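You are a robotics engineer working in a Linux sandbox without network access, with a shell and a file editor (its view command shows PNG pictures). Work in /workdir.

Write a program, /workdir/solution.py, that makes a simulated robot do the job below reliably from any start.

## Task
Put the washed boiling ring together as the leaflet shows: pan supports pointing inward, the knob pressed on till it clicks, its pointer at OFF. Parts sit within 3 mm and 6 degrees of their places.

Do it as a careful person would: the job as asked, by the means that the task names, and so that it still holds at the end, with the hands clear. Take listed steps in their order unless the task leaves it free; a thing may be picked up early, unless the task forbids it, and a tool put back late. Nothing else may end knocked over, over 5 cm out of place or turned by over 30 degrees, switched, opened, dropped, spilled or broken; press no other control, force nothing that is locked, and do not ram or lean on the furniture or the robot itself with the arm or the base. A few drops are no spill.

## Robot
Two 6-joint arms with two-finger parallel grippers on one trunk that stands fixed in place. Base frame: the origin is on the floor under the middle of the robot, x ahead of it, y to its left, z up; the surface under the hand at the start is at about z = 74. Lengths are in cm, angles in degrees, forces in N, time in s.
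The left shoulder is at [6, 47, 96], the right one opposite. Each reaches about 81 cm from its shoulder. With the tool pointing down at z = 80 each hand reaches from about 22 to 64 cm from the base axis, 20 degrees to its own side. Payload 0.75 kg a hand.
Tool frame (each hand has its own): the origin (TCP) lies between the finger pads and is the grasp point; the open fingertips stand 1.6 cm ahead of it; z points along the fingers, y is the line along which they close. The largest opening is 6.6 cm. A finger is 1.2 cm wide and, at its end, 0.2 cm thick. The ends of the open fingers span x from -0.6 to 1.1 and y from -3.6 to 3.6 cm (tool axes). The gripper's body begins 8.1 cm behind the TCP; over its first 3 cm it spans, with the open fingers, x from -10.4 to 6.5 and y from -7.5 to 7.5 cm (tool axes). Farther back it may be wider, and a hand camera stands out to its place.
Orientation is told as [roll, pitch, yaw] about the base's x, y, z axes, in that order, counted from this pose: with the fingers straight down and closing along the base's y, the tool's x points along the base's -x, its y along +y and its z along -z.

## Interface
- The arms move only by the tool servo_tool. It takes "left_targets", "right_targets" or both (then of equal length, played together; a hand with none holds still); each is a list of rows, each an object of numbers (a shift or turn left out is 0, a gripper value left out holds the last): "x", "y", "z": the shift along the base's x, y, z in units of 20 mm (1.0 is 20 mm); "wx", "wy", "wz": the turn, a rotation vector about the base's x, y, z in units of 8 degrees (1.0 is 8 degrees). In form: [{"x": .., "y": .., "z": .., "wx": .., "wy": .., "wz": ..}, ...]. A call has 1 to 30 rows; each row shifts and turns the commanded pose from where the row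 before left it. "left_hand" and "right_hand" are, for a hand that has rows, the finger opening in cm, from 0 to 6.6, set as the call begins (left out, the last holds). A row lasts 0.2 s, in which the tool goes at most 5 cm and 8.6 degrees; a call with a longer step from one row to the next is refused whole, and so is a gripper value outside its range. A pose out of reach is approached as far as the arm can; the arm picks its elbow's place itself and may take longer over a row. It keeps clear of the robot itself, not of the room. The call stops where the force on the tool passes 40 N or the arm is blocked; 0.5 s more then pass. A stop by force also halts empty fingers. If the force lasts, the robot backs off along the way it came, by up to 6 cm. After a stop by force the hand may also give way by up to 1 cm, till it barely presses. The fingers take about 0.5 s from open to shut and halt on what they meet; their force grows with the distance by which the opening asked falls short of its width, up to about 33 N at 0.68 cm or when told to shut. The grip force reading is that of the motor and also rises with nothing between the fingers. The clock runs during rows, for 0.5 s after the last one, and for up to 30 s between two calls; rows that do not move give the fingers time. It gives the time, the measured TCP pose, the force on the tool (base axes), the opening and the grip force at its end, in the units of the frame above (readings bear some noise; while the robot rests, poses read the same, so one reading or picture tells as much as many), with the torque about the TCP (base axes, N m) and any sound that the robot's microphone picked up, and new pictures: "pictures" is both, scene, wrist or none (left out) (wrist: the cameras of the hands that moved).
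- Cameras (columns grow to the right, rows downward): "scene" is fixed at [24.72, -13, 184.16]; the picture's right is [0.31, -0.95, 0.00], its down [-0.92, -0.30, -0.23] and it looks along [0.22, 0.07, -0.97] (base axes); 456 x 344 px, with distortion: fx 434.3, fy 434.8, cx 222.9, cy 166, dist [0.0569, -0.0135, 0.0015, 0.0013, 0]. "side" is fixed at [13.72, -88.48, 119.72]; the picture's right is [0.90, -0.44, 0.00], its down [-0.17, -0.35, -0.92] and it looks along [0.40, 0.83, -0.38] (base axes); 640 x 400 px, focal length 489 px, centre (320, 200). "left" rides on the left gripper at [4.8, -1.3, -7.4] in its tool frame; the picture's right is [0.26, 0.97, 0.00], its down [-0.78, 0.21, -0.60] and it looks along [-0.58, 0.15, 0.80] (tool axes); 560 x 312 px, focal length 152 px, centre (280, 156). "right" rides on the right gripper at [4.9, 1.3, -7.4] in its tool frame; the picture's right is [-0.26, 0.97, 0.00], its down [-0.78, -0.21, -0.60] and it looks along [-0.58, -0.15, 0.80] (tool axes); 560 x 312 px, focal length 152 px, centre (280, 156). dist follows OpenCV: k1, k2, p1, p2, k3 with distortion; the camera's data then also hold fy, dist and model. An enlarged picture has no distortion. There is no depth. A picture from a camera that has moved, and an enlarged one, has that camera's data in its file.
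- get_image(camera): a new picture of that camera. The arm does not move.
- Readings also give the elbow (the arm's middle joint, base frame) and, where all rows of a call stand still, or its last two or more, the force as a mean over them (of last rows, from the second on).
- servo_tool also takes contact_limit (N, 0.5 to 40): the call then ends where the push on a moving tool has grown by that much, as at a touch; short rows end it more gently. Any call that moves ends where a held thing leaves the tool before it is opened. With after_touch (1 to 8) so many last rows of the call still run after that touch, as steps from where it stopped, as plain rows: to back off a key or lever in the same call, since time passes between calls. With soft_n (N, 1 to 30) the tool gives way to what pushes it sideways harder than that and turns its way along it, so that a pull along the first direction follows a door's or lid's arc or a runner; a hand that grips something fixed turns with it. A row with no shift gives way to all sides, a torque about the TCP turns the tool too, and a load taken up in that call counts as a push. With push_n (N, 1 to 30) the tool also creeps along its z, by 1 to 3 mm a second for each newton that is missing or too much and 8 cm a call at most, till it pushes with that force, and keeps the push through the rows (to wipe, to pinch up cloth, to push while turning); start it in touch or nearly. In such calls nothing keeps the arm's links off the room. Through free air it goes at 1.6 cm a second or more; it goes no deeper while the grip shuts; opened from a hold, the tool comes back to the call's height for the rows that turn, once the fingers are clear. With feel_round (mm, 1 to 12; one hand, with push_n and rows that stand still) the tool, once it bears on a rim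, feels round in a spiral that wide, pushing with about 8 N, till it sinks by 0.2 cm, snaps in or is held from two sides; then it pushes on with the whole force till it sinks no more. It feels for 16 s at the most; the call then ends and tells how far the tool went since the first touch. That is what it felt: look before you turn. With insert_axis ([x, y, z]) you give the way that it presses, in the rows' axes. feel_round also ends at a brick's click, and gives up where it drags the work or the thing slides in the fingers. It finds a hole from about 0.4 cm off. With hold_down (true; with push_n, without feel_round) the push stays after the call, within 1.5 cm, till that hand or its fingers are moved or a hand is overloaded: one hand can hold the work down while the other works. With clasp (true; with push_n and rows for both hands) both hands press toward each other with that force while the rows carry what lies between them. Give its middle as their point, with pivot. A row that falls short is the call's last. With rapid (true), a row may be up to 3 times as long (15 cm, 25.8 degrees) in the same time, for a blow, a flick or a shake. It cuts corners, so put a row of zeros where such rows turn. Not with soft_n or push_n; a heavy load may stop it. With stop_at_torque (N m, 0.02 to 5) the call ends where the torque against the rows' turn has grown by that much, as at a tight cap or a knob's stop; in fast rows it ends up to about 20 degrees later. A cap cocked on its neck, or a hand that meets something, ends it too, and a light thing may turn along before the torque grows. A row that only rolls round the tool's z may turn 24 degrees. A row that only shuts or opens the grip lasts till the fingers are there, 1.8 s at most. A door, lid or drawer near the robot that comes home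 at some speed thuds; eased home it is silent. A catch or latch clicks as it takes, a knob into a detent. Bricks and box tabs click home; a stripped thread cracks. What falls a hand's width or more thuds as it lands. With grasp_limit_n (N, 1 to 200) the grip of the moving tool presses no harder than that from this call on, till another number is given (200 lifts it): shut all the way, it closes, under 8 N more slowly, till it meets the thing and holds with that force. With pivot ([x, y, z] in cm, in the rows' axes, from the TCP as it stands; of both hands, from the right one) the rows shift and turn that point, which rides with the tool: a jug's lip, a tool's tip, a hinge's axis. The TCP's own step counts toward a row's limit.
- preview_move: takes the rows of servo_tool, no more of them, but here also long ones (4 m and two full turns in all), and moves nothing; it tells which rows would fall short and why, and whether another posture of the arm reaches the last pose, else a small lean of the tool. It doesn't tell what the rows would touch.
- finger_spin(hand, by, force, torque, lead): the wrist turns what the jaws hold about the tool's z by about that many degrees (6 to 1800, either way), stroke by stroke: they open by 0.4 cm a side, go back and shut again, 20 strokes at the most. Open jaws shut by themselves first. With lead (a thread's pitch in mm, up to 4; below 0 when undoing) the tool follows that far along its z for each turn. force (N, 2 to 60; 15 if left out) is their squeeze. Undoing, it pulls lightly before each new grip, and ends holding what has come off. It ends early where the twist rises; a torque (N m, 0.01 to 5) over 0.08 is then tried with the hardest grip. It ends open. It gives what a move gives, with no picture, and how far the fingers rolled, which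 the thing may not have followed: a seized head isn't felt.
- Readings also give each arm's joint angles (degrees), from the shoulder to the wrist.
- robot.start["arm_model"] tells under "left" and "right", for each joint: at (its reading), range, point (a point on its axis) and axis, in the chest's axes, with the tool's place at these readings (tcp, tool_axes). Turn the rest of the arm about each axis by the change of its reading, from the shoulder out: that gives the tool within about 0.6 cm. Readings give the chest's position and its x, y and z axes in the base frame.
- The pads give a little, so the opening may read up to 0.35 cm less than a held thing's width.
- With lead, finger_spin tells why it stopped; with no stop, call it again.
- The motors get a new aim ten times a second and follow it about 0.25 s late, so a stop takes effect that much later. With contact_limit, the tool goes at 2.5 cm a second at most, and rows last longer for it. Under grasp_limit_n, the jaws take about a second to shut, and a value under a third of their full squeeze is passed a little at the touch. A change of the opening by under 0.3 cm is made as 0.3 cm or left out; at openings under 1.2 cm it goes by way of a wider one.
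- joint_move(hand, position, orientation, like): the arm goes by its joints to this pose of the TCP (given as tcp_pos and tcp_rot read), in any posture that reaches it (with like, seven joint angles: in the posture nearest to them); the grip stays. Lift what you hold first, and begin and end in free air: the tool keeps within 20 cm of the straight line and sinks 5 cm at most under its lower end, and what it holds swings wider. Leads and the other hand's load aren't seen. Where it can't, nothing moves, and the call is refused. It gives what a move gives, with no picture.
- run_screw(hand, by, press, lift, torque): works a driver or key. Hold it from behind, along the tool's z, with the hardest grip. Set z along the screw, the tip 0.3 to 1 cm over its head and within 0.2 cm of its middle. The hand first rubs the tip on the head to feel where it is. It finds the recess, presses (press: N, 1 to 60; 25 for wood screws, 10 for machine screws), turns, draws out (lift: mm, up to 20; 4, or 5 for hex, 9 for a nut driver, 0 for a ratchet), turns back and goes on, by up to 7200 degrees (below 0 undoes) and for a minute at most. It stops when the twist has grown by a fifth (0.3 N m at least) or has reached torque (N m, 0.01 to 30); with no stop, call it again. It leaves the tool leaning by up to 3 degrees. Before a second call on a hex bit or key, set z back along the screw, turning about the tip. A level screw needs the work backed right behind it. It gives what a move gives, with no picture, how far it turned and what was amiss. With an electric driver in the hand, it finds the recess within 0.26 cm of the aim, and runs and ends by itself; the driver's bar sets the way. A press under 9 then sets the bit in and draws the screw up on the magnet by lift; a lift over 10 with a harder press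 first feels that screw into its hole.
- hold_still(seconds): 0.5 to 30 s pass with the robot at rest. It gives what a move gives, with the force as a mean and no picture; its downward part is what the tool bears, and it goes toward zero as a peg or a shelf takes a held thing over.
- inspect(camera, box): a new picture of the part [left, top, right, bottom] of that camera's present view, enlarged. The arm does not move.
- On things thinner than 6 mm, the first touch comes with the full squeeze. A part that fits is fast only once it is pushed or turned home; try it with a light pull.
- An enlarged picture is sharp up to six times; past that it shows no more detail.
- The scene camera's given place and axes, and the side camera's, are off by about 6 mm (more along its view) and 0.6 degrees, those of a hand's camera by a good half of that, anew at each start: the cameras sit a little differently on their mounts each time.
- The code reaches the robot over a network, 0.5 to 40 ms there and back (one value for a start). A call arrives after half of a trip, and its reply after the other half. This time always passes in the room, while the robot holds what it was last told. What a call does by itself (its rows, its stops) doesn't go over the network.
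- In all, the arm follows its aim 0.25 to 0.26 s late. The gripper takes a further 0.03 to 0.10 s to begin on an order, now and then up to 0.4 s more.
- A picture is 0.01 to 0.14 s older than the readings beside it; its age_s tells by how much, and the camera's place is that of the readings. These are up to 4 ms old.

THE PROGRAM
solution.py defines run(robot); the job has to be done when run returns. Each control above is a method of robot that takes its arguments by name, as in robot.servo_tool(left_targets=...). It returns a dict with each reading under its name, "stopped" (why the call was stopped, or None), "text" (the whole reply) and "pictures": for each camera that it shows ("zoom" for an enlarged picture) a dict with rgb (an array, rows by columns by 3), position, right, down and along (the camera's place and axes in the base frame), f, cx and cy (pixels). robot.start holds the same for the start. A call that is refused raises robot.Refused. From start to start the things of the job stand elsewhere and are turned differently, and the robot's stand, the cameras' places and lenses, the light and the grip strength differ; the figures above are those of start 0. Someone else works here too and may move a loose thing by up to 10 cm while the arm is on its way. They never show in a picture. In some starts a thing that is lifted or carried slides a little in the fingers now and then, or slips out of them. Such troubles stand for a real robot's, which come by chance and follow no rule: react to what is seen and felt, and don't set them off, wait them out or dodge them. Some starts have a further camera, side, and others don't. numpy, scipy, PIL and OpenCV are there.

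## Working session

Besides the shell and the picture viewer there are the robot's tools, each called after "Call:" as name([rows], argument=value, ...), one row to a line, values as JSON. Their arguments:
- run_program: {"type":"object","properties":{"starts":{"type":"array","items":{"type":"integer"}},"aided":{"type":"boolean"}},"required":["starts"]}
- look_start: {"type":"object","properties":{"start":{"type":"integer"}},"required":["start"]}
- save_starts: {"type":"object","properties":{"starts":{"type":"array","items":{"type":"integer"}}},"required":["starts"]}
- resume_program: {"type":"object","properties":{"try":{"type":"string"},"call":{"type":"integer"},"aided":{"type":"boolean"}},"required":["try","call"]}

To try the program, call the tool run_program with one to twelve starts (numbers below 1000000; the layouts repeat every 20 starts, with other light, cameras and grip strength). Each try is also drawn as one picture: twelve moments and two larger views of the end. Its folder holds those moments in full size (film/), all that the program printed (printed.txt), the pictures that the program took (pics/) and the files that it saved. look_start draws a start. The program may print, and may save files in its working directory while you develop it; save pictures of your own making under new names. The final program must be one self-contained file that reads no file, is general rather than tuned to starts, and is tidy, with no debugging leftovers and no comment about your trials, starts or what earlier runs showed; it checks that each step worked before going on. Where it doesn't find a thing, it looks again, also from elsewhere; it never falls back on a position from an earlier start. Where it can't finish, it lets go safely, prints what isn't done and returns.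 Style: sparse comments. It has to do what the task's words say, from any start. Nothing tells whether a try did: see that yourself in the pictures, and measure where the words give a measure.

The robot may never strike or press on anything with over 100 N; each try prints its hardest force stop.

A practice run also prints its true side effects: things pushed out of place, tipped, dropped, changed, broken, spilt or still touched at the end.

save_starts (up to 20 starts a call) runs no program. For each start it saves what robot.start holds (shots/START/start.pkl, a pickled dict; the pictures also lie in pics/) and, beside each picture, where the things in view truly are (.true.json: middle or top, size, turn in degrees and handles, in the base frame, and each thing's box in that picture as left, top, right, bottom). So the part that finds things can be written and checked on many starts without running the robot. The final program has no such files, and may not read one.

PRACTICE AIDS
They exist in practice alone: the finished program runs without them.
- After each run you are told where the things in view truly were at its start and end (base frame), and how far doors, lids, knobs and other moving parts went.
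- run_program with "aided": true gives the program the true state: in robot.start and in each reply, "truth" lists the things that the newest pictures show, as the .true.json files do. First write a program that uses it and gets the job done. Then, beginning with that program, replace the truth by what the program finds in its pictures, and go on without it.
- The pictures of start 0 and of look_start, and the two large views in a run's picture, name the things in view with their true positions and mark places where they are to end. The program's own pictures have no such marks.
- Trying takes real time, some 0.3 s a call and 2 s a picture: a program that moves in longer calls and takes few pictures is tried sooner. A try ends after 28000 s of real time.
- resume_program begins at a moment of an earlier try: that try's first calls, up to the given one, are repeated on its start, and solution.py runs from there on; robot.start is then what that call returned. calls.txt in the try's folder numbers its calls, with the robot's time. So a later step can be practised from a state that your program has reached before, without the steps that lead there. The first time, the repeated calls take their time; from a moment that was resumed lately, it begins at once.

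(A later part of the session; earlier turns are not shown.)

```bash
cd /workdir; wc -l src/*.py dev/*.py; cat src/a_head.py src/b_shapes.py src/c_models.py
```

```text
    81 src/a_head.py
   114 src/b_shapes.py
   157 src/c_models.py
   163 src/d_fit.py
    42 src/e_kin.py
   139 src/f_arm.py
   177 src/g_plan.py
   124 src/h_scene.py
   251 src/i_job.py
    54 dev/ba.py
    35 dev/base0.py
    66 dev/body.py
    30 dev/body2.py
    66 dev/dbg.py
    12 dev/eng.py
    27 dev/fing.py
    20 dev/fing2.py
    25 dev/hough.py
    25 dev/kin1.py
    19 dev/kin2.py
    48 dev/kin3.py
     5 dev/kin4.py
    18 dev/lag.py
    32 dev/lg.py
    51 dev/parts.py
    15 dev/parts2.py
    25 dev/pl.py
     8 dev/q.py
    15 dev/rec.py
    14 dev/stiff.py
    10 dev/sub.py
    28 dev/sv.py
     8 dev/t1.py
    15 dev/t10.py
     7 dev/t11.py
    12 dev/t12.py
     6 dev/t2.py
    13 dev/t3.py
    11 dev/t4.py
    10 dev/t5.py
    10 dev/t6.py
    10 dev/t7.py
     7 dev/t8.py
    13 dev/t9.py
     9 dev/truth.py
    18 dev/vw.py
    19 dev/x1.py
    17 dev/x2.py
    10 dev/x3.py
    20 dev/x4.py
     9 dev/x5.py
  2120 total
"""Puts the boiling ring together: dish, head, large crown, cover ring, small crown, cap, supports, knob.

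Edge models of the parts are fitted to the pictures. Poses are 4 x 4 matrices, lengths are in cm.
"""
import copy
from collections import namedtuple
from functools import cached_property

import cv2
import numpy as np
from scipy.spatial import ConvexHull
from scipy.spatial.transform import Rotation

DEG = np.pi / 180
UP = np.array([0., 0., 1.])
TOOL_DOWN = np.diag([-1., 1., -1.])
ALONE = np.eye(4)


def pose(at=(0, 0, 0), rot=None, yaw=0.):
    T = np.eye(4)
    T[:3, :3] = turn([0, 0, yaw * DEG]) if rot is None else rot
    T[:3, 3] = at
    return T


def turn(vector):
    return Rotation.from_rotvec(vector).as_matrix()


def inv(T):
    return pose(-T[:3, :3].T @ T[:3, 3], T[:3, :3].T)


def apply(T, points):
    return np.asarray(points, float) @ T[:3, :3].T + T[:3, 3]


def nudge(step):
    return pose(step[:3], turn(step[3:]))


def change(A, B):
    """Shift and rotation vector that lead from A to B, in A's axes."""
    D = inv(A) @ B
    return np.r_[D[:3, 3], Rotation.from_matrix(D[:3, :3]).as_rotvec()]


def spread(shift, tilt, yaw=None):
    """Covariance of a pose from standard deviations in cm and degrees."""
    angles = np.r_[np.broadcast_to(tilt, 2), np.max(tilt) if yaw is None else yaw]
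    return np.diag(np.r_[np.broadcast_to(shift, 3), angles * DEG] ** 2)


def carried(cov, T):
    """Covariance of X @ T from that of X."""
    R, t = T[:3, :3].T, T[:3, 3]
    A = np.block([[R, R @ np.cross(t, np.eye(3))], [np.zeros((3, 3)), R]])
    return A @ cov @ A.T


def levelled(cov, T):
    """Covariance of the pose T from one that is given in level axes."""
    return carried(cov, pose(rot=pose(yaw=-yaw_of(T))[:3, :3] @ T[:3, :3]))


def yaw_of(T):
    return np.arctan2(T[1, 0], T[0, 0]) / DEG


def tilt_of(T):
    return np.arccos(np.clip(T[2, 2], -1, 1)) / DEG


def wrap(angle):
    return (angle + 180) % 360 - 180


def norm(v):
    return np.linalg.norm(v, axis=-1)


# ---------------------------------------------------------------- shapes

def along_lines(lines, step):
    """Points and tangents along straight lines; step(point) is the spacing wanted there."""
    a, b = np.reshape(lines, (-1, 2, 3)).transpose(1, 0, 2)
    count = np.maximum(1, np.round(norm(b - a) / step((a + b) / 2))).astype(int)
    line = np.repeat(np.arange(len(a)), count)
    t = (np.arange(len(line)) - (np.cumsum(count) - count)[line] + .5) / count[line]
    return a[line] + t[:, None] * (b - a)[line], ((b - a) / norm(b - a)[:, None])[line]


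class Lathe:
    """A solid of revolution from its closed (radius, height) outline; soft lists corners that show no edge."""

    def __init__(self, outline, at=(0, 0, 0), soft=()):
        self.outline, self.at, self.soft = np.array(outline, float), np.array(at, float), soft

    def edges(self, eye, step):
        e = eye - self.at
        found, lines = [], []
        for i, ((r, z), (r2, z2)) in enumerate(zip(self.outline, np.roll(self.outline, -1, 0))):
            if r > 0 and i not in self.soft:
                n = max(8, int(2 * np.pi * r / step(self.at + z * UP)))
                a = (np.arange(n) + .37 * i) * 2 * np.pi / n
                found.append((np.c_[r * np.cos(a), r * np.sin(a), z + 0 * a] + self.at,
                              np.c_[-np.sin(a), np.cos(a), 0 * a]))
            if z2 - z > .25 and r > 0:
                c = (r + (r2 - r) / (z2 - z) * (e[2] - z)) / max(norm(e[:2]), 1e-6)
                for a in np.arctan2(e[1], e[0]) + np.array([1, -1]) * np.arccos(c) if abs(c) < .95 else ():
                    out = np.array([np.cos(a), np.sin(a), 0])
                    lines.append([self.at + r * out + z * UP, self.at + r2 * out + z2 * UP])
        return found + ([along_lines(lines, step)] if lines else [])

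    def hides(self, points, rays):
        p = points - self.at
        hit = np.zeros(len(p), bool)
        for (r, z), (r2, z2) in zip(self.outline, np.roll(self.outline, -1, 0)):
            if abs(z2 - z) < 1e-3:
                t = (z - p[:, 2]) / (rays[:, 2] + 1e-12)
                radius = norm(p[:, :2] + t[:, None] * rays[:, :2])
                hit |= (t > .006) & (t < 1) & (radius > min(r, r2)) & (radius < max(r, r2))
            elif r or r2:
                k = (r2 - r) / (z2 - z)
                m, n = r + k * (p[:, 2] - z), k * rays[:, 2]
                a = (rays[:, :2] ** 2).sum(1) - n * n + 1e-12
                b = (p[:, :2] * rays[:, :2]).sum(1) - m * n
                disc = b * b - a * ((p[:, :2] ** 2).sum(1) - m * m)
                for sign in (1, -1):
                    t = (-b + sign * np.sqrt(np.abs(disc))) / a
                    h = p[:, 2] + t * rays[:, 2]
                    hit |= (disc > 0) & (t > .006) & (t < 1) & (h > min(z, z2)) & (h < max(z, z2))
        return hit


class Block:
    """The convex hull of some points; lines, if given, are the only edges that it shows."""

    def __init__(self, points, lines=None):
        points = np.array(points, float)
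        hull = ConvexHull(points)
        self.planes = np.unique(hull.equations.round(5), axis=0)
        if lines is None:
            lines = [points[np.delete(hull.simplices[i], k)] for i in range(len(hull.simplices)) for k in range(3)
                     if hull.neighbors[i, k] > i
                     and hull.equations[i, :3] @ hull.equations[hull.neighbors[i, k], :3] < .97]
        self.lines = lines

    def edges(self, eye, step):
        return [along_lines(self.lines, step)] if len(self.lines) else []

    def hides(self, points, rays):
        room = -(points @ self.planes[:, :3].T + self.planes[:, 3]) - .01
        speed = rays @ self.planes[:, :3].T + 1e-12
        t = room / speed
        return np.where(speed < 0, t, 0).max(1).clip(0) < np.where(speed > 0, t, 1).min(1).clip(None, 1)


class Paint:
    """Closed outlines on a level face."""

    def __init__(self, outlines, z):
        self.lines = [[(*a, z), (*b, z)] for o in outlines for a, b in zip(o, np.roll(o, -1, 0))]

    def edges(self, eye, step):
        return [along_lines(self.lines, step)]

    def hides(self, points, rays):
        return np.zeros(len(points), bool)


def box(xs, ys, zs):
    return [(x, y, z) for x in xs for y in ys for z in zs]


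def circle(x, y, r, n=12):
    return [(x + r * np.cos(a), y + r * np.sin(a)) for a in np.arange(n) * 2 * np.pi / n]


def edge_points(things, eye, step):
    """Edge samples of [(shapes, pose), ...], in the frame that these poses share."""
    found = [(apply(T, p), t @ T[:3, :3].T) for shapes, T in things for shape in shapes
             for p, t in shape.edges(apply(inv(T), eye), lambda q: step(apply(T, q)))]
    return np.vstack([p for p, _ in found]), np.vstack([t for _, t in found])


def hidden(things, points, eye):
    hit = np.zeros(len(points), bool)
    for shapes, T in things:
        local, local_eye = apply(inv(T), points), apply(inv(T), eye)
        for shape in shapes:
            hit[~hit] = shape.hides(local[~hit], local_eye - local[~hit])
    return hit



# ---------------------------------------------------------------- the things
# The body's frame has its origin on the deck under the burner, x away from the knob, z up.
# A part's frame has its origin under its middle; x is where a nose or a pointer points.

TABLE = -7.
OPEN = 6.6
STEM = np.array([-15.8, 0, 0])
SOCKETS = [pose(yaw=a) @ pose([11.77, 0, 0], yaw=180) for a in (45, -45, 135, -135)]
TIPS = pose([.36, 0, 1.5])


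def finger_shapes(gap):
    """The fingers in the frame of their tips."""
    shapes = []
    for side in (1, -1):
        def at(x, y, z):
            return x, side * (y + gap / 2), z
        a, b, c, d, e = at(.5, 0, 0), at(.5, .17, 0), at(-.5, 0, 0), at(1.43, 2.23, -4.6), at(-2.13, .46, -4.6)
        shapes.append(Block([a, b, c, d, e, at(1.43, .46, -4.6), at(-.5, .17, 0), at(-2.13, 2.23, -4.6)],
                            [(a, b), (a, c), (b, d), (c, e)]))
        root = (1.4, -4.2), (2.3, -5.2), (2.4, -6.2), (1.7, -8), (-3.5, -8), (-3.3, -6), (-2, -4.2)
        shapes.append(Block([at(x, y, z) for x, z in root for y in (.45, 2.65)], []))
    return shapes


def hand_balls(gap):
    """Balls (x, y, z, radius) that cover the hand, in the frame of its tips."""
    finger = [(.4, .08, -.1, .1), (-.4, .08, -.1, .1), (.35, .4, -1.1, .35), (-.55, .4, -1.1, .35),
              (.45, .75, -2.5, .6), (-.85, .75, -2.5, .6), (.5, 1.3, -4.3, 1), (-1.1, 1.3, -4.3, 1),
              (1, 1.5, -6.1, 1.5), (-2, 1.5, -6.7, 1.6)]
    rail = [(x, y, -10.8, 1.8) for x in (.9, -1.9) for y in (-6.2, -3.1, 0, 3.1, 6.2)]
    cameras = [(4.8, 1.1, -9.6, 1.5), (4.8, -1.1, -9.6, 1.5), (-10.3, 0, -12.4, 3), (-7, 0, -14, 2.6)]
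    return np.array([(x, s * (y + gap / 2), z, r) for x, y, z, r in finger for s in (1, -1)]
                    + rail + cameras + [(0, 0, -15.5, 4.3), (0, 0, -21.5, 4.8)])


def body_shapes():
    rim = [(-18.88, -12.96, -.18), (12.96, -12.96, -.18), (12.96, 12.96, -.18), (-18.88, 12.96, -.18)]
    strokes = [[(STEM[0] + a, y + b) for a, b in ((-.37, -.055), (-.37, .055), (.37, .055), (.37, -.055))]
               for y in (3.93, 3.245, -2.58, -3.095, -3.395, -4.605, -5.12)]
    shapes = [Block(box((-18.88, 12.96), (-12.96, 12.96), (-6, -.18)), list(zip(rim, rim[1:] + rim[:1]))),
              Lathe([(3.2, 0), (3.2, 1.63), (2.92, 1.98), (2.22, 1.98), (2.14, 1.8), (2.14, 0)], soft=(0, 5)),
              Lathe([(0, 0), (.29, 0), (.29, 1.25), (.2, 1.47), (0, 1.47)], STEM),
              Paint(strokes + [circle(STEM[0], 2.3, .235), circle(STEM[0], 4.53, .38),
                               circle(STEM[0], 4.53, .28), circle(0, 0, .355)], 0)]
    for socket in SOCKETS:
        for yaw, d, w in ((0, 2.58, 1.08), (180, 2.58, 1.08), (90, 1.08, 2.58), (270, 1.08, 2.58)):
            lines = apply(socket @ pose(yaw=yaw), [[(d + t, -w - t, z), (d + t, w + t, z)] for t, z in
                                                   ((0, -.04), (0, .53), (.2, .85), (.41, .85), (.41, -.04))])
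            shapes.append(Block(lines.reshape(-1, 3), lines))
    return shapes


def support_shapes():
    outline = [(-2.2, 1.1), (-2.2, 7.9), (-1.8, 8.3), (6, 8.3), (6, 7.5), (2.2, 5.9), (2.2, 1.1)]
    lines = [[(x, y, z), (x2, y, z2)] for (x, z), (x2, z2) in zip(outline, outline[1:] + outline[:1])
             for y in (-.4, .4)] + [[(x, -.4, z), (x, .4, z)] for x, z in outline]
    upright, nose = outline[:3] + [(2.2, 8.3), outline[6]], [(2.1, 8.3), *outline[3:6], (2.1, 5.9)]
    return [Block(box((-2.5, 2.5), (-1, 1), (0, 1.1))),
            Block([(x, y, z) for x, z in upright for y in (-.4, .4)], lines),
            Block([(x, y, z) for x, z in nose for y in (-.4, .4)], [])]


def lump(z0, z1, radius=0., half=(0, 0), at=np.eye(4)):
    """Room that a thing takes up: an upright prism with a rounded rectangle as its plan."""
    return at @ pose([0, 0, (z0 + z1) / 2]), np.array([*half, (z1 - z0) / 2]), radius


class Grip:
    """Where the fingertips are on a part, how wide it is there, and how far they open for it."""

    def __init__(self, tips, width, gap, cost=0.):
        self.tips, self.width, self.gap, self.cost = tips, width, gap, cost


def grips(at, depth, width, spare, yaws=(0, 180), leans=range(-56, 36, 7), cost=0., roll=0):
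    """Fingers closing across a point of a part, leaning about their closing line."""
    return [Grip(pose(at, Rotation.from_euler('XZY', [roll, yaw, lean], degrees=True).as_matrix() @ TOOL_DOWN)
                 @ pose([0, 0, depth]), width, min(width + spare, OPEN), cost) for yaw in yaws for lean in leans]


def wall_grips(inner, outer, low, spare):
    """Across the wall of a ring, the fingers' lowest corner at the height low."""
    return [grip for lean in range(-49, 36, 7) for grip in
            grips((0, (inner + outer) / 2, low + .3 * np.cos(lean * DEG) + .5 * abs(np.sin(lean * DEG))), .3,
                  outer - inner, spare, leans=[lean], cost=(lean / 40) ** 2)]


def support_grips():
    """By the faces; by the edges, below the nose; and for a support on its side, across the nose."""
    faces = grips((.5, 0, 6.8), 1, .8, 2.2) + grips((-1, 0, 7.3), .6, .8, 2.2, leans=(-56, -49, -42), cost=1.5)
    for grip in faces:
        # From over the nose the hand's camera can't see the foot.
        grip.cost += 1.2 * np.exp(-((apply(grip.tips, (4.4, 0, -8.9))[0] - 2.5) / 4.5) ** 2)
    return (faces + grips((0, 0, 2.2), .25, 4.4, 2, (90, 270), (-39, 33))
            + grips((0, 0, 2.7), .6, 4.4, 2, (90, 270), (-45, -51, -57), -.6)
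            + grips((0, 0, 4.3), .25, 4.4, 2, (90, 270), (-135, -120, -95, -72, -65, -58, 40, 47, 65, 90, 115), .3)
            + grips((3.6, 0, 7.4), .05, 1.8, 2, (11, 191), (-45, -30, 0, 30), 1.5, 90)
            + grips((3.6, 0, 7.4), .05, 1.8, 2, (-11, 169), (-45, -30, 0, 30), 1.5, -90))


class Kind:
    """seat: height of its place; entry: height at which it meets its guide; loose: height where it is let go;
    core: points that show its colour; ups: its directions that may point up when it rests on a level top."""

    def __init__(self, name, shapes, lumps, grips, core, colour, seat, entry, loose=None, is_round=True, ups=()):
        self.name, self.shapes, self.lumps, self.grips, self.colour = name, shapes, lumps, grips, colour
        self.seat, self.entry, self.loose, self.is_round = seat, entry, seat if loose is None else loose, is_round
        self.core = np.array([(x, y, core[1]) for x, y in circle(0, 0, core[0])] if is_round else core)
        points = [apply(T, (x + u, y + v, z)) for T, half, radius in lumps
                  for x, y, z in box(*np.outer(half, (-1, 0, 1))) for u, v in circle(0, 0, radius, 12)]
        self.points = np.unique(np.round(points, 3), axis=0)
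        self.balls = np.pad(self.points, ((0, 0), (0, 1)))
        self.middle = (self.points.min(0) + self.points.max(0)) / 2
        self.radius = norm(self.points - self.middle).max()
        self.rests = [self.resting(pose(rot=Rotation.align_vectors([UP], [up])[0].as_matrix())) for up in (UP, *ups)]

    def resting(self, T):
        """The pose, shifted so that the part stands on the plane z = 0 with its middle over the origin."""
        return pose(-np.r_[apply(T, self.middle)[:2], apply(T, self.points)[:, 2].min()]) @ T


BODY = Kind('body', body_shapes(),
            [lump(TABLE, 0, half=(16, 13), at=pose([-3, 0, 0])), lump(0, 2, 3.2), lump(0, 1.5, .3, at=pose(STEM))]
            + [lump(0, .85, half=(3, 1.5), at=socket) for socket in SOCKETS], [], [STEM], None, 0, 0, is_round=False)
DISH = Kind('drip dish',
            [Lathe([(3.3, 0), (4.5, 0), (8.2, .7), (8.2, 1.8), (7.9, 1.8), (7.9, .9), (4.5, .25), (3.3, .25)],
                   soft=(0, 1, 6))],
            [lump(0, 1.8, 8.2)], wall_grips(7.9, 8.2, 1, 1.8), (6, .5), 'dark', 0, 2)
HEAD = Kind('burner head',
            [Lathe([(0, 0), (2.05, 0), (2.05, 1.8), (5.2, 1.8), (5.2, 2.4), (3.3, 2.4), (3.3, 3.2), (3.13, 3.4),
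                    (2.9, 3.4), (2.9, 2.4), (1.3, 2.4), (1.3, 4.8), (1.13, 5), (.79, 5), (0, 5)], soft=(2, 9))],
            [lump(0, 3.4, 5.2), lump(3.4, 5, 1.3)], grips((0, 0, 4), .7, 2.6, 1.8, (0,)), (4, 2), 'grey', .4, 2)
LARGE = Kind('large flame crown',
             [Lathe([(3.4, 0), (5.2, 0), (5.2, .7), (5.12, 1.6), (3.75, 1.6), (3.75, 2.05), (3.61, 2.2), (3.4, 2.2)])],
             [lump(0, 2.2, 5.2)], wall_grips(3.4, 5.2, .6, 1.5), (4.3, 1.2), 'brass', 2.8, 3.8, 3.3)
RING = Kind('cover ring', [Lathe([(3.82, 0), (5.5, 0), (5.5, .77), (3.82, .85)])],
            [lump(0, .9, 5.5)], wall_grips(3.82, 5.5, .25, 1.6), (4.65, .5), 'dark', 4.42, 5, 4.75)
SMALL = Kind('small flame crown',
             [Lathe([(1.37, 0), (2.1, 0), (2.1, 2.4), (2.3, 2.5), (2.3, 2.9), (2.3, 3.4), (1.37, 3.4)], soft=(2, 4))],
             [lump(0, 3.4, 2.3)], grips((0, 0, 3), .45, 4.6, 1.6, (0,)), (1.75, 2.8), 'brass', 2.8, 5.4)
CAP = Kind('burner cap',
           [Lathe([(0, 0), (1.25, 0), (1.25, .65), (2.5, .65), (2.5, 1.45), (1.9, 1.62), (0, 1.7)], soft=(2, 5))],
           [lump(0, 1.7, 2.5)], grips((0, 0, 1), .55, 5, 1.6, (0,)), (1.5, 1.1), 'dark', 5.55, 6.2)
SUPPORT = Kind('pan support', support_shapes(),
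               [lump(0, 1.1, half=(2.5, 1)), lump(1.1, 8.3, half=(2.2, .4)),
                lump(6.4, 8.3, half=(1.9, .4), at=pose([4.1, 0, 0]))], support_grips(),
               box((-1.3, 1.3), (0,), (.6, 3, 5.5, 7.5)) + [(3, 0, 7.4), (5, 0, 7.8)], 'dark', 0, .85, is_round=False,
               ups=[(0, 12, -1), (0, -12, -1)])
KNOB = Kind('knob',
            [Lathe([(0, 0), (1.9, 0), (1.9, .7), (0, .7)]), Block(box((-1.81, 1.81), (-.63, .63), (.7, 2.1))),
             Paint([[(.3, -.17), (.3, .17), (1.64, .17), (1.64, -.17)]], 2.19)],
            [lump(0, 2.2, 1.9)], grips((0, 0, 1.5), .45, 1.3, 1.8) + grips((0, 0, 1.5), .45, 3.6, 1.8, (90, 270), cost=.5),
            [(0, 1.3, .5), (0, -1.3, .5), (-1.2, 0, 1.5), (-.5, 0, 1.5)], 'red', .1, 1.5, is_round=False)
STACK = [DISH, HEAD, LARGE, RING, SMALL, CAP]
```

```bash
cd /workdir; cat src/d_fit.py src/e_kin.py src/f_arm.py
```

```text
# ---------------------------------------------------------------- fitting

class Picture:
    """A picture without distortion, with what the fitting needs of it."""

    def __init__(self, data):
        self.rgb, self.f = np.ascontiguousarray(data['rgb']), data['f']
        self.centre = np.array([data['cx'], data['cy']]) - .5
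        self.size = np.array(self.rgb.shape[1::-1])
        axes = np.column_stack([data['right'], data['down'], data['along']])
        self.camera = pose(data['position'], Rotation.from_matrix(axes).as_matrix())
        self.smooth = cv2.GaussianBlur(np.sqrt(self.rgb.astype(np.float32) + 12) * 20, (0, 0), .8)
        self.noise = max(.9, float(np.median(norm(np.diff(self.smooth[::3], axis=1)))))
        self._near, self.usable = None, np.ones(self.rgb.shape[:2], np.float32)

    def pixel(self, points):
        return self.f * points[..., :2] / np.maximum(points[..., 2:], 1e-3) + self.centre

    def inside(self, uv, margin=3):
        return ((uv > margin) & (uv < self.size - 1 - margin)).all(-1)

    def strength(self, gradient):
        excess = np.maximum(gradient - 1.3 * self.noise, 0)
        return excess / (excess + 2.5 * self.noise)

    def near(self):
        """For eight directions and three widths: how near to each pixel an edge of that direction runs."""
        if self._near is None:
            image = cv2.GaussianBlur(self.smooth, (0, 0), .7)
            gx, gy = (cv2.Sobel(image, -1, a, 1 - a, scale=1 / 8) for a in (1, 0))
            xx, xy, yy = (gx * gx).sum(2), (gx * gy).sum(2), (gy * gy).sum(2)
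            angle, size = np.arctan2(2 * xy, xx - yy), np.sqrt(xx + yy)
            power = self.strength(1.5 * size) * (size >= cv2.blur(size, (5, 5)))
            maps = np.zeros((3, 8) + size.shape, np.float32)
            for k in range(8):
                part = power * np.maximum(np.cos(angle - k * np.pi / 4), 0) ** 2
                for level, w in enumerate((3, 7, 13)):
                    wide = cv2.dilate(part, np.ones((w, w), np.uint8))
                    maps[level, k] = cv2.blur(wide, (w, w)) - .7 * cv2.blur(wide, (3 * w + 8,) * 2)
            self._near = maps
        return self._near

    def read(self, maps, points, *index):
        """The maps' values where these points show, zero outside the picture."""
        uv = self.pixel(points)
        u, v = np.moveaxis((uv + .5).clip(0, self.size - 1).astype(int), -1, 0)
        return maps[(*index, v, u)] * self.inside(uv, 0)

    def nearness(self, points, normals, level):
        way = np.round(np.arctan2(normals[:, 1], normals[:, 0]) * 8 / np.pi).astype(int) % 8
        return self.read(self.near(), points, level, way)

    def without(self, things, screens):
        """A copy in which the edges of these things, posed in the camera's frame, don't count."""
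        rest = copy.copy(self)
        rest.usable = self.usable.copy()
        for _, points, _ in samples([self], things, np.eye(4), screens, 2):
            for u, v in self.pixel(points).round().astype(int).tolist():
                cv2.circle(rest.usable, (u, v), 2, 0, -1)
        return rest

    def crossings(self, uv, normal, reach):
        """Places and strengths of the edges that cross each normal, and which points are of use."""
        s = np.arange(-reach - 2, reach + 3)
        total = 0
        for side in (-1.5, 0, 1.5):
            m = (uv + side * normal[:, ::-1] * [-1, 1])[:, None] + s[:, None] * normal[:, None]
            total = total + cv2.remap(self.smooth, m.astype(np.float32), None, cv2.INTER_LINEAR,
                                      borderMode=cv2.BORDER_REPLICATE)
        g = norm(total[:, 2:] - total[:, :-2]) / 6
        a, b, c = g[:, :-2], g[:, 1:-1], g[:, 2:]
        peak = (b > a) & (b >= c)
        usable = cv2.remap(self.usable, (uv[:, None] + s[2:-2, None] * normal[:, None]).astype(np.float32), None,
                           cv2.INTER_NEAREST)
        return (s[2:-2] + peak * (c - a) / (2 * (2 * b - a - c) + 1e-6), peak * self.strength(b) * usable,
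                usable[:, reach] > 0)


def samples(pictures, things, T, screens, spacing):
    """For each picture, sharpest first: the visible edge points that no sharper one shows, and their normals."""
    eye, f = inv(T)[:3, 3], pictures[0].f
    points, tangents = edge_points(things, eye, lambda q: spacing * norm(q - eye) / f)
    seen = apply(T, points)
    shown = [p.inside(p.pixel(seen)) & (seen[:, 2] > 2) for p in pictures]
    free = np.any(shown, 0)
    free[free] = ~hidden(things, points[free], eye)
    free[free] = ~hidden(screens, seen[free], np.zeros(3))
    for picture, inside in zip(pictures, shown):
        uv = picture.pixel(seen)
        t = (picture.pixel(seen + .01 * tangents @ T[:3, :3].T) - uv) * norm(seen)[:, None] * 100 / picture.f
        take = free & inside & (norm(t) > .25) & (np.random.RandomState(0).rand(len(uv)) < norm(t) * picture.f / f)
        free &= ~inside
        if take.any():
            yield picture, points[take], t[take, ::-1] * [-1, 1] / norm(t[take])[:, None]


class Fit:
    """Fits the pose, in the camera's frame, of a rigid group of things; screens only hide parts of it."""

    def __init__(self, pictures, things, guess, cov, screens=(), tries=3):
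        self.pictures = sorted(pictures, key=lambda p: -p.f)
        self.things, self.screens, self.guess, self.prior = things, list(screens), guess, np.linalg.inv(cov)
        starts = [guess] + (self.search(cov, tries) if tries else [])
        results = [self.refine(T, (3, 1.6), 7) for T in starts]
        best = max(results, key=lambda r: r[0])[1]
        _, self.pose, self.cov, hits = self.refine(best, (1.6, 1.1, .9), 4)
        self.count = len(hits)
        self.match, self.quality = (hits > .2).sum() / (len(hits) + 1), hits.sum() / (len(hits) + 1)

    def search(self, cov, keep):
        """Draws poses around the guess and narrows down on the best."""
        rng = np.random.RandomState(1)
        sets = list(samples(self.pictures, self.things, self.guess, self.screens, 8))
        total = sum(len(p) for _, p, _ in sets)
        if total < 10:
            return []
        sets = [(pic, p[::1 + total // 250], n[::1 + total // 250]) for pic, p, n in sets]
        root = np.linalg.cholesky(cov)
        draws = rng.randn(3000, 6) * 1.2
        for level, count, width in ((2, 60, .3), (2, 40, .16), (1, 30, .08), (1, 20, .04), (0, 0, 0)):
            steps = draws @ root.T
            R, t = self.guess[:3, :3] @ turn(steps[:, 3:]), apply(self.guess, steps[:, :3])
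            score = 0
            for picture, points, normal in sets:
                score = score + picture.nearness(points @ R.transpose(0, 2, 1) + t[:, None], normal, level).sum(1)
            score = score / sum(len(p) for _, p, _ in sets) - .001 * (draws ** 2).sum(1)
            draws = draws[np.argsort(-score)]
            if count:
                jitter = rng.randn(900, 6) * width * rng.choice([.5, 1, 2], (900, 1))
                draws = np.vstack([draws[:count], draws[np.arange(900) % count] + jitter])
        chosen = []
        for d in draws[:150]:
            if len(chosen) < keep and all(norm(d - c) > .5 for c in chosen):
                chosen.append(d)
        return [self.guess @ nudge(root @ d) for d in chosen]

    def refine(self, T, widths, spacing):
        for width in widths:
            found = []
            for picture, points, normal in samples(self.pictures, self.things, T, self.screens, spacing):
                seen = apply(T, points)
                slope = np.c_[normal, -(normal * seen[:, :2]).sum(1) / seen[:, 2]] * picture.f / seen[:, 2:]
                slope = slope @ T[:3, :3]
                found.append((np.c_[slope, np.cross(points, slope)],
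                              *picture.crossings(picture.pixel(seen), normal, int(3 * width + 1))))
            if not found:
                return -np.inf, T, np.linalg.inv(self.prior), np.zeros(0)
            J, places, power, usable = (np.concatenate(a) for a in zip(*found))
            off, step = change(self.guess, T), np.zeros(6)
            share = spacing / 12 / (1 + len(J) * spacing / 2500)
            for _ in range(8):
                kernel = power * np.exp(-.5 * ((places - (J @ step)[:, None]) / width) ** 2)
                mass = kernel.sum(1)
                weight = share * mass ** 2 / (mass ** 2 + .1) / (.6 * width) ** 2
                information = J.T @ (weight[:, None] * J) + self.prior
                target = (kernel * places).sum(1) / (mass + 1e-9)
                step = np.linalg.solve(information, J.T @ (weight * target) - self.prior @ off)
            T = T @ nudge(step)
        best = kernel.max(1)[usable]
        value = share * 2 * (best - .15).sum() - .5 * (off + step) @ self.prior @ (off + step)
        return value, T, np.linalg.inv(information), best


# ---------------------------------------------------------------- kinematics

UPPER_ARM, FOREARM, HAND = np.array([5.96, 30.]), 30., 19.98
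SIDE = {'left': 1, 'right': -1}
LIMITS = np.array([[-175, -104, 2, -175, -105, -175], [175, 70, 178, 175, 126, 175]]) * DEG
AXES = np.array([UP, [0, 1, 0], [0, 1, 0], UP, [0, 1, 0], UP])


def shoulder(hand):
    return np.array([6., 47. * SIDE[hand], 96.])


def forward(hand, q):
    """The tool's pose and its Jacobian (base axes); every joint counts right-handed."""
    links = [0 * UP, 0 * UP, [UPPER_ARM[0], 0, UPPER_ARM[1]], FOREARM * UP, 0 * UP, 0 * UP]
    T, points, axes = pose(shoulder(hand)), [], []
    for link, axis, angle in zip(links, AXES, q):
        T = T @ pose(link, turn(axis * angle))
        points.append(T[:3, 3])
        axes.append(T[:3, :3] @ axis)
    T = T @ pose(HAND * UP)
    return T, np.c_[np.cross(axes, T[:3, 3] - points), axes].T


def joints(hand, T):
    """Joint angles for tool poses (..., 4, 4), and how many cm the wrist could go farther."""
    wrist = T[..., :3, 3] - HAND * T[..., :3, 2] - shoulder(hand)
    upper, lean = norm(UPPER_ARM), np.arctan2(*UPPER_ARM)
    r, z, d = norm(wrist[..., :2]), wrist[..., 2], norm(wrist)
    bend = np.arccos(np.clip((d * d - upper ** 2 - FOREARM ** 2) / (2 * upper * FOREARM), -1, 1))
    q0 = np.arctan2(wrist[..., 1], wrist[..., 0])
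    q1 = np.arctan2(r, z) - np.arctan2(FOREARM * np.sin(bend), upper + FOREARM * np.cos(bend)) - lean
    q2 = bend + lean
    arm = turn(q0[..., None] * UP) @ turn((q1 + q2)[..., None] * AXES[1])
    M = np.swapaxes(arm, -1, -2) @ T[..., :3, :3]
    q = np.stack([q0, q1, q2, np.arctan2(M[..., 1, 2], M[..., 0, 2]), np.arccos(M[..., 2, 2].clip(-1, 1)),
                  np.arctan2(M[..., 2, 1], -M[..., 2, 0])], -1)
    lowest = LIMITS[1, 1] + lean
    low = FOREARM - np.hypot(r - upper * np.sin(lowest), z - upper * np.cos(lowest))
    return q, np.where(np.arctan2(r, z) > lowest, low, upper + FOREARM - d)



# ---------------------------------------------------------------- the arms

PLAY = np.array([.15, .8, .35, .08, .08, .1]) * DEG
SAG = np.array([0, -.9, -.6, 0, 0, 0]) * DEG


class Trouble(Exception):
    """A step didn't work out."""


class Arm:
    """Moves the fingertips by joint angles, making up for the joints' offsets and for their friction."""

    def __init__(self, robot, hand):
        self.robot, self.hand, self.reply = robot, hand, robot.start
        self.offsets, self.bias = np.zeros(6), SAG.copy()
        self.aim = self.read() + self.bias
        self.mount = inv(self.tips()) @ self.picture().camera
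        self.opening, self.load, self.held = OPEN, None, None

    def read(self):
        rot = Rotation.from_euler('xyz', self.reply[self.hand + '_tcp_rot'], degrees=True).as_matrix()
        return joints(self.hand, pose(self.reply[self.hand + '_tcp_pos'], rot @ TOOL_DOWN))[0]

    def angles(self):
        return self.read() + self.offsets

    def tips(self):
        return forward(self.hand, self.angles())[0] @ TIPS

    def gap(self):
        return self.reply[self.hand + '_finger_gap']

    def camera(self):
        return self.tips() @ self.mount

    def picture(self):
        return Picture(self.robot.get_image(camera=self.hand)['pictures'][self.hand])

    def look(self, *groups):
        """The hand's view, with an enlargement of each group of points."""
        self.reply = self.robot.hold_still(seconds=.5)
        whole = self.picture()
        pictures = [whole]
        for points in groups:
            uv = whole.pixel(apply(inv(self.camera()), points)).clip(0, whole.size)
            span = whole.size * np.clip(((np.ptp(uv, axis=0) + 24) / whole.size).max(), .25, .62)
            corner = ((uv.min(0) + uv.max(0) - span) / 2).clip(0, whole.size - span)
            frame = [int(a) for a in np.r_[corner, corner + span]]
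            pictures.append(Picture(self.robot.inspect(camera=self.hand, box=frame)['pictures']['zoom']))
        return pictures

    def fingers(self):
        return finger_shapes(self.gap()), inv(self.mount)

    def solve(self, tips):
        return joints(self.hand, tips @ inv(TIPS))[0]

    def send(self, aims, speed=3., gap=None, **options):
        rows = []
        for aim in aims:
            A, B = forward(self.hand, self.aim)[0], forward(self.hand, aim)[0]
            swing = Rotation.from_matrix(B[:3, :3] @ A[:3, :3].T).as_rotvec() / DEG
            step = np.r_[(B - A)[:3, 3] / 2, swing / 8]
            count = int(max(norm(step[:3]) * 2 / speed, norm(step[3:]))) + 1
            rows += [dict(zip(('x', 'y', 'z', 'wx', 'wy', 'wz'), map(float, step / count)))] * count
            self.aim = aim
        if gap is not None:
            options[self.hand + '_hand'] = self.opening = float(gap)
        for i in range(0, len(rows), 30):
            self.reply = self.robot.servo_tool(**{self.hand + '_targets': rows[i:i + 30]}, **options)
            if self.reply['stopped']:
                self.aim = self.read() + self.bias
                raise Trouble(f"the {self.hand} arm stopped: {self.reply['stopped']}")

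    def follow(self, path, speed=3., gap=None, touching=False):
        """Goes through these joint angles; a joint that turns back first has its play taken up."""
        start = last = self.read()
        aims, slack, way = [], self.aim - start - self.bias, np.zeros(6)
        for goal in np.array(path) - self.offsets:
            moving = abs(goal - last) > np.where(slack * (goal - last) < 0, .03 * DEG + .15 * PLAY, .02 * DEG)
            way = np.where(moving, np.sign(goal - last), way)
            slack = np.where(moving, way * PLAY, slack)
            if not aims:
                aims.append(last + self.bias + slack)
            last = np.where(moving, goal, last)
            aims.append(last + self.bias + slack)
        self.send(aims + aims[-1:], speed, gap)
        if not touching:
            now = self.read()
            lag = self.aim - now
            self.bias = np.where(abs(now - start) > .2 * DEG, lag - way * PLAY,
                                 np.clip(self.bias, lag - PLAY, lag + PLAY))

    def line(self, goal, speed=2., touching=False):
        """Goes straight to the goal, as far as the reach allows."""
        start = self.tips()
        step = change(start, goal)
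        count = int(max(norm(step[:3]) / 1.5, norm(step[3:]) / (5 * DEG))) + 1
        self.follow([self.solve(in_reach(self.hand, start @ nudge(step * (i + 1) / count))) for i in range(count)],
                    speed, touching=touching)

    def grip(self, gap):
        self.send([self.aim] * 4, gap=gap)

    def trim(self, goal, point):
        """Joint angles that bring this point of the hand to its goal, sparing the joints with much play."""
        q, now = self.angles(), self.tips()
        tool, J = forward(self.hand, q)
        J[:3] += np.cross(J[3:].T, apply(now, point) - tool[:3, 3]).T
        miss = np.r_[apply(goal, point) - apply(now, point), now[:3, :3] @ change(now, goal)[3:]]
        weight = 1 / np.array([.015, .015, .06, .7 * DEG, .7 * DEG, .7 * DEG])
        A = np.vstack([J * weight[:, None], np.diag(1 / (np.array([1, .15, .3, .4, .6, .6]) * DEG))])
        return q + np.linalg.lstsq(A, np.r_[miss * weight, np.zeros(6)], rcond=None)[0]

    def swing(self, point):
        """How this point of the hand moves for each radian of the shoulder's lifting joint."""
        return np.cross(forward(self.hand, self.angles())[1][3:, 1], apply(self.tips(), point) - shoulder(self.hand))

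    def settle(self, goal, point=(0, 0, 0), above=0., within=(.07, .15), tries=7):
        """Brings this point of the hand onto the arc on which the shoulder alone lowers it to its goal."""
        for attempt in range(tries + 1):
            way = self.swing(point)
            height = (apply(self.tips(), point) - apply(goal, point))[2] - above
            aim = pose(way / way[2] * (above + (height if abs(height) < within[1] else 0))) @ goal
            miss = apply(aim, point) - apply(self.tips(), point)
            far = norm(miss) > .5 or norm(change(aim, self.tips())[3:]) > 1.5 * DEG
            if not far and norm(miss) < within[0] * (1 + attempt / 10):
                return True
            if attempt < tries:
                self.follow([self.solve(aim) if far else self.trim(aim, point)], speed=1.)
        return False

    def dip(self, point, level):
        """Lowers this point of the hand to a level by the shoulder alone, which keeps it on its course."""
        step = (level - apply(self.tips(), point)[2]) / self.swing(point)[2] * np.eye(6)[1]
        self.follow([self.angles() + step * t for t in (.33, .67, 1)], touching=True)
```

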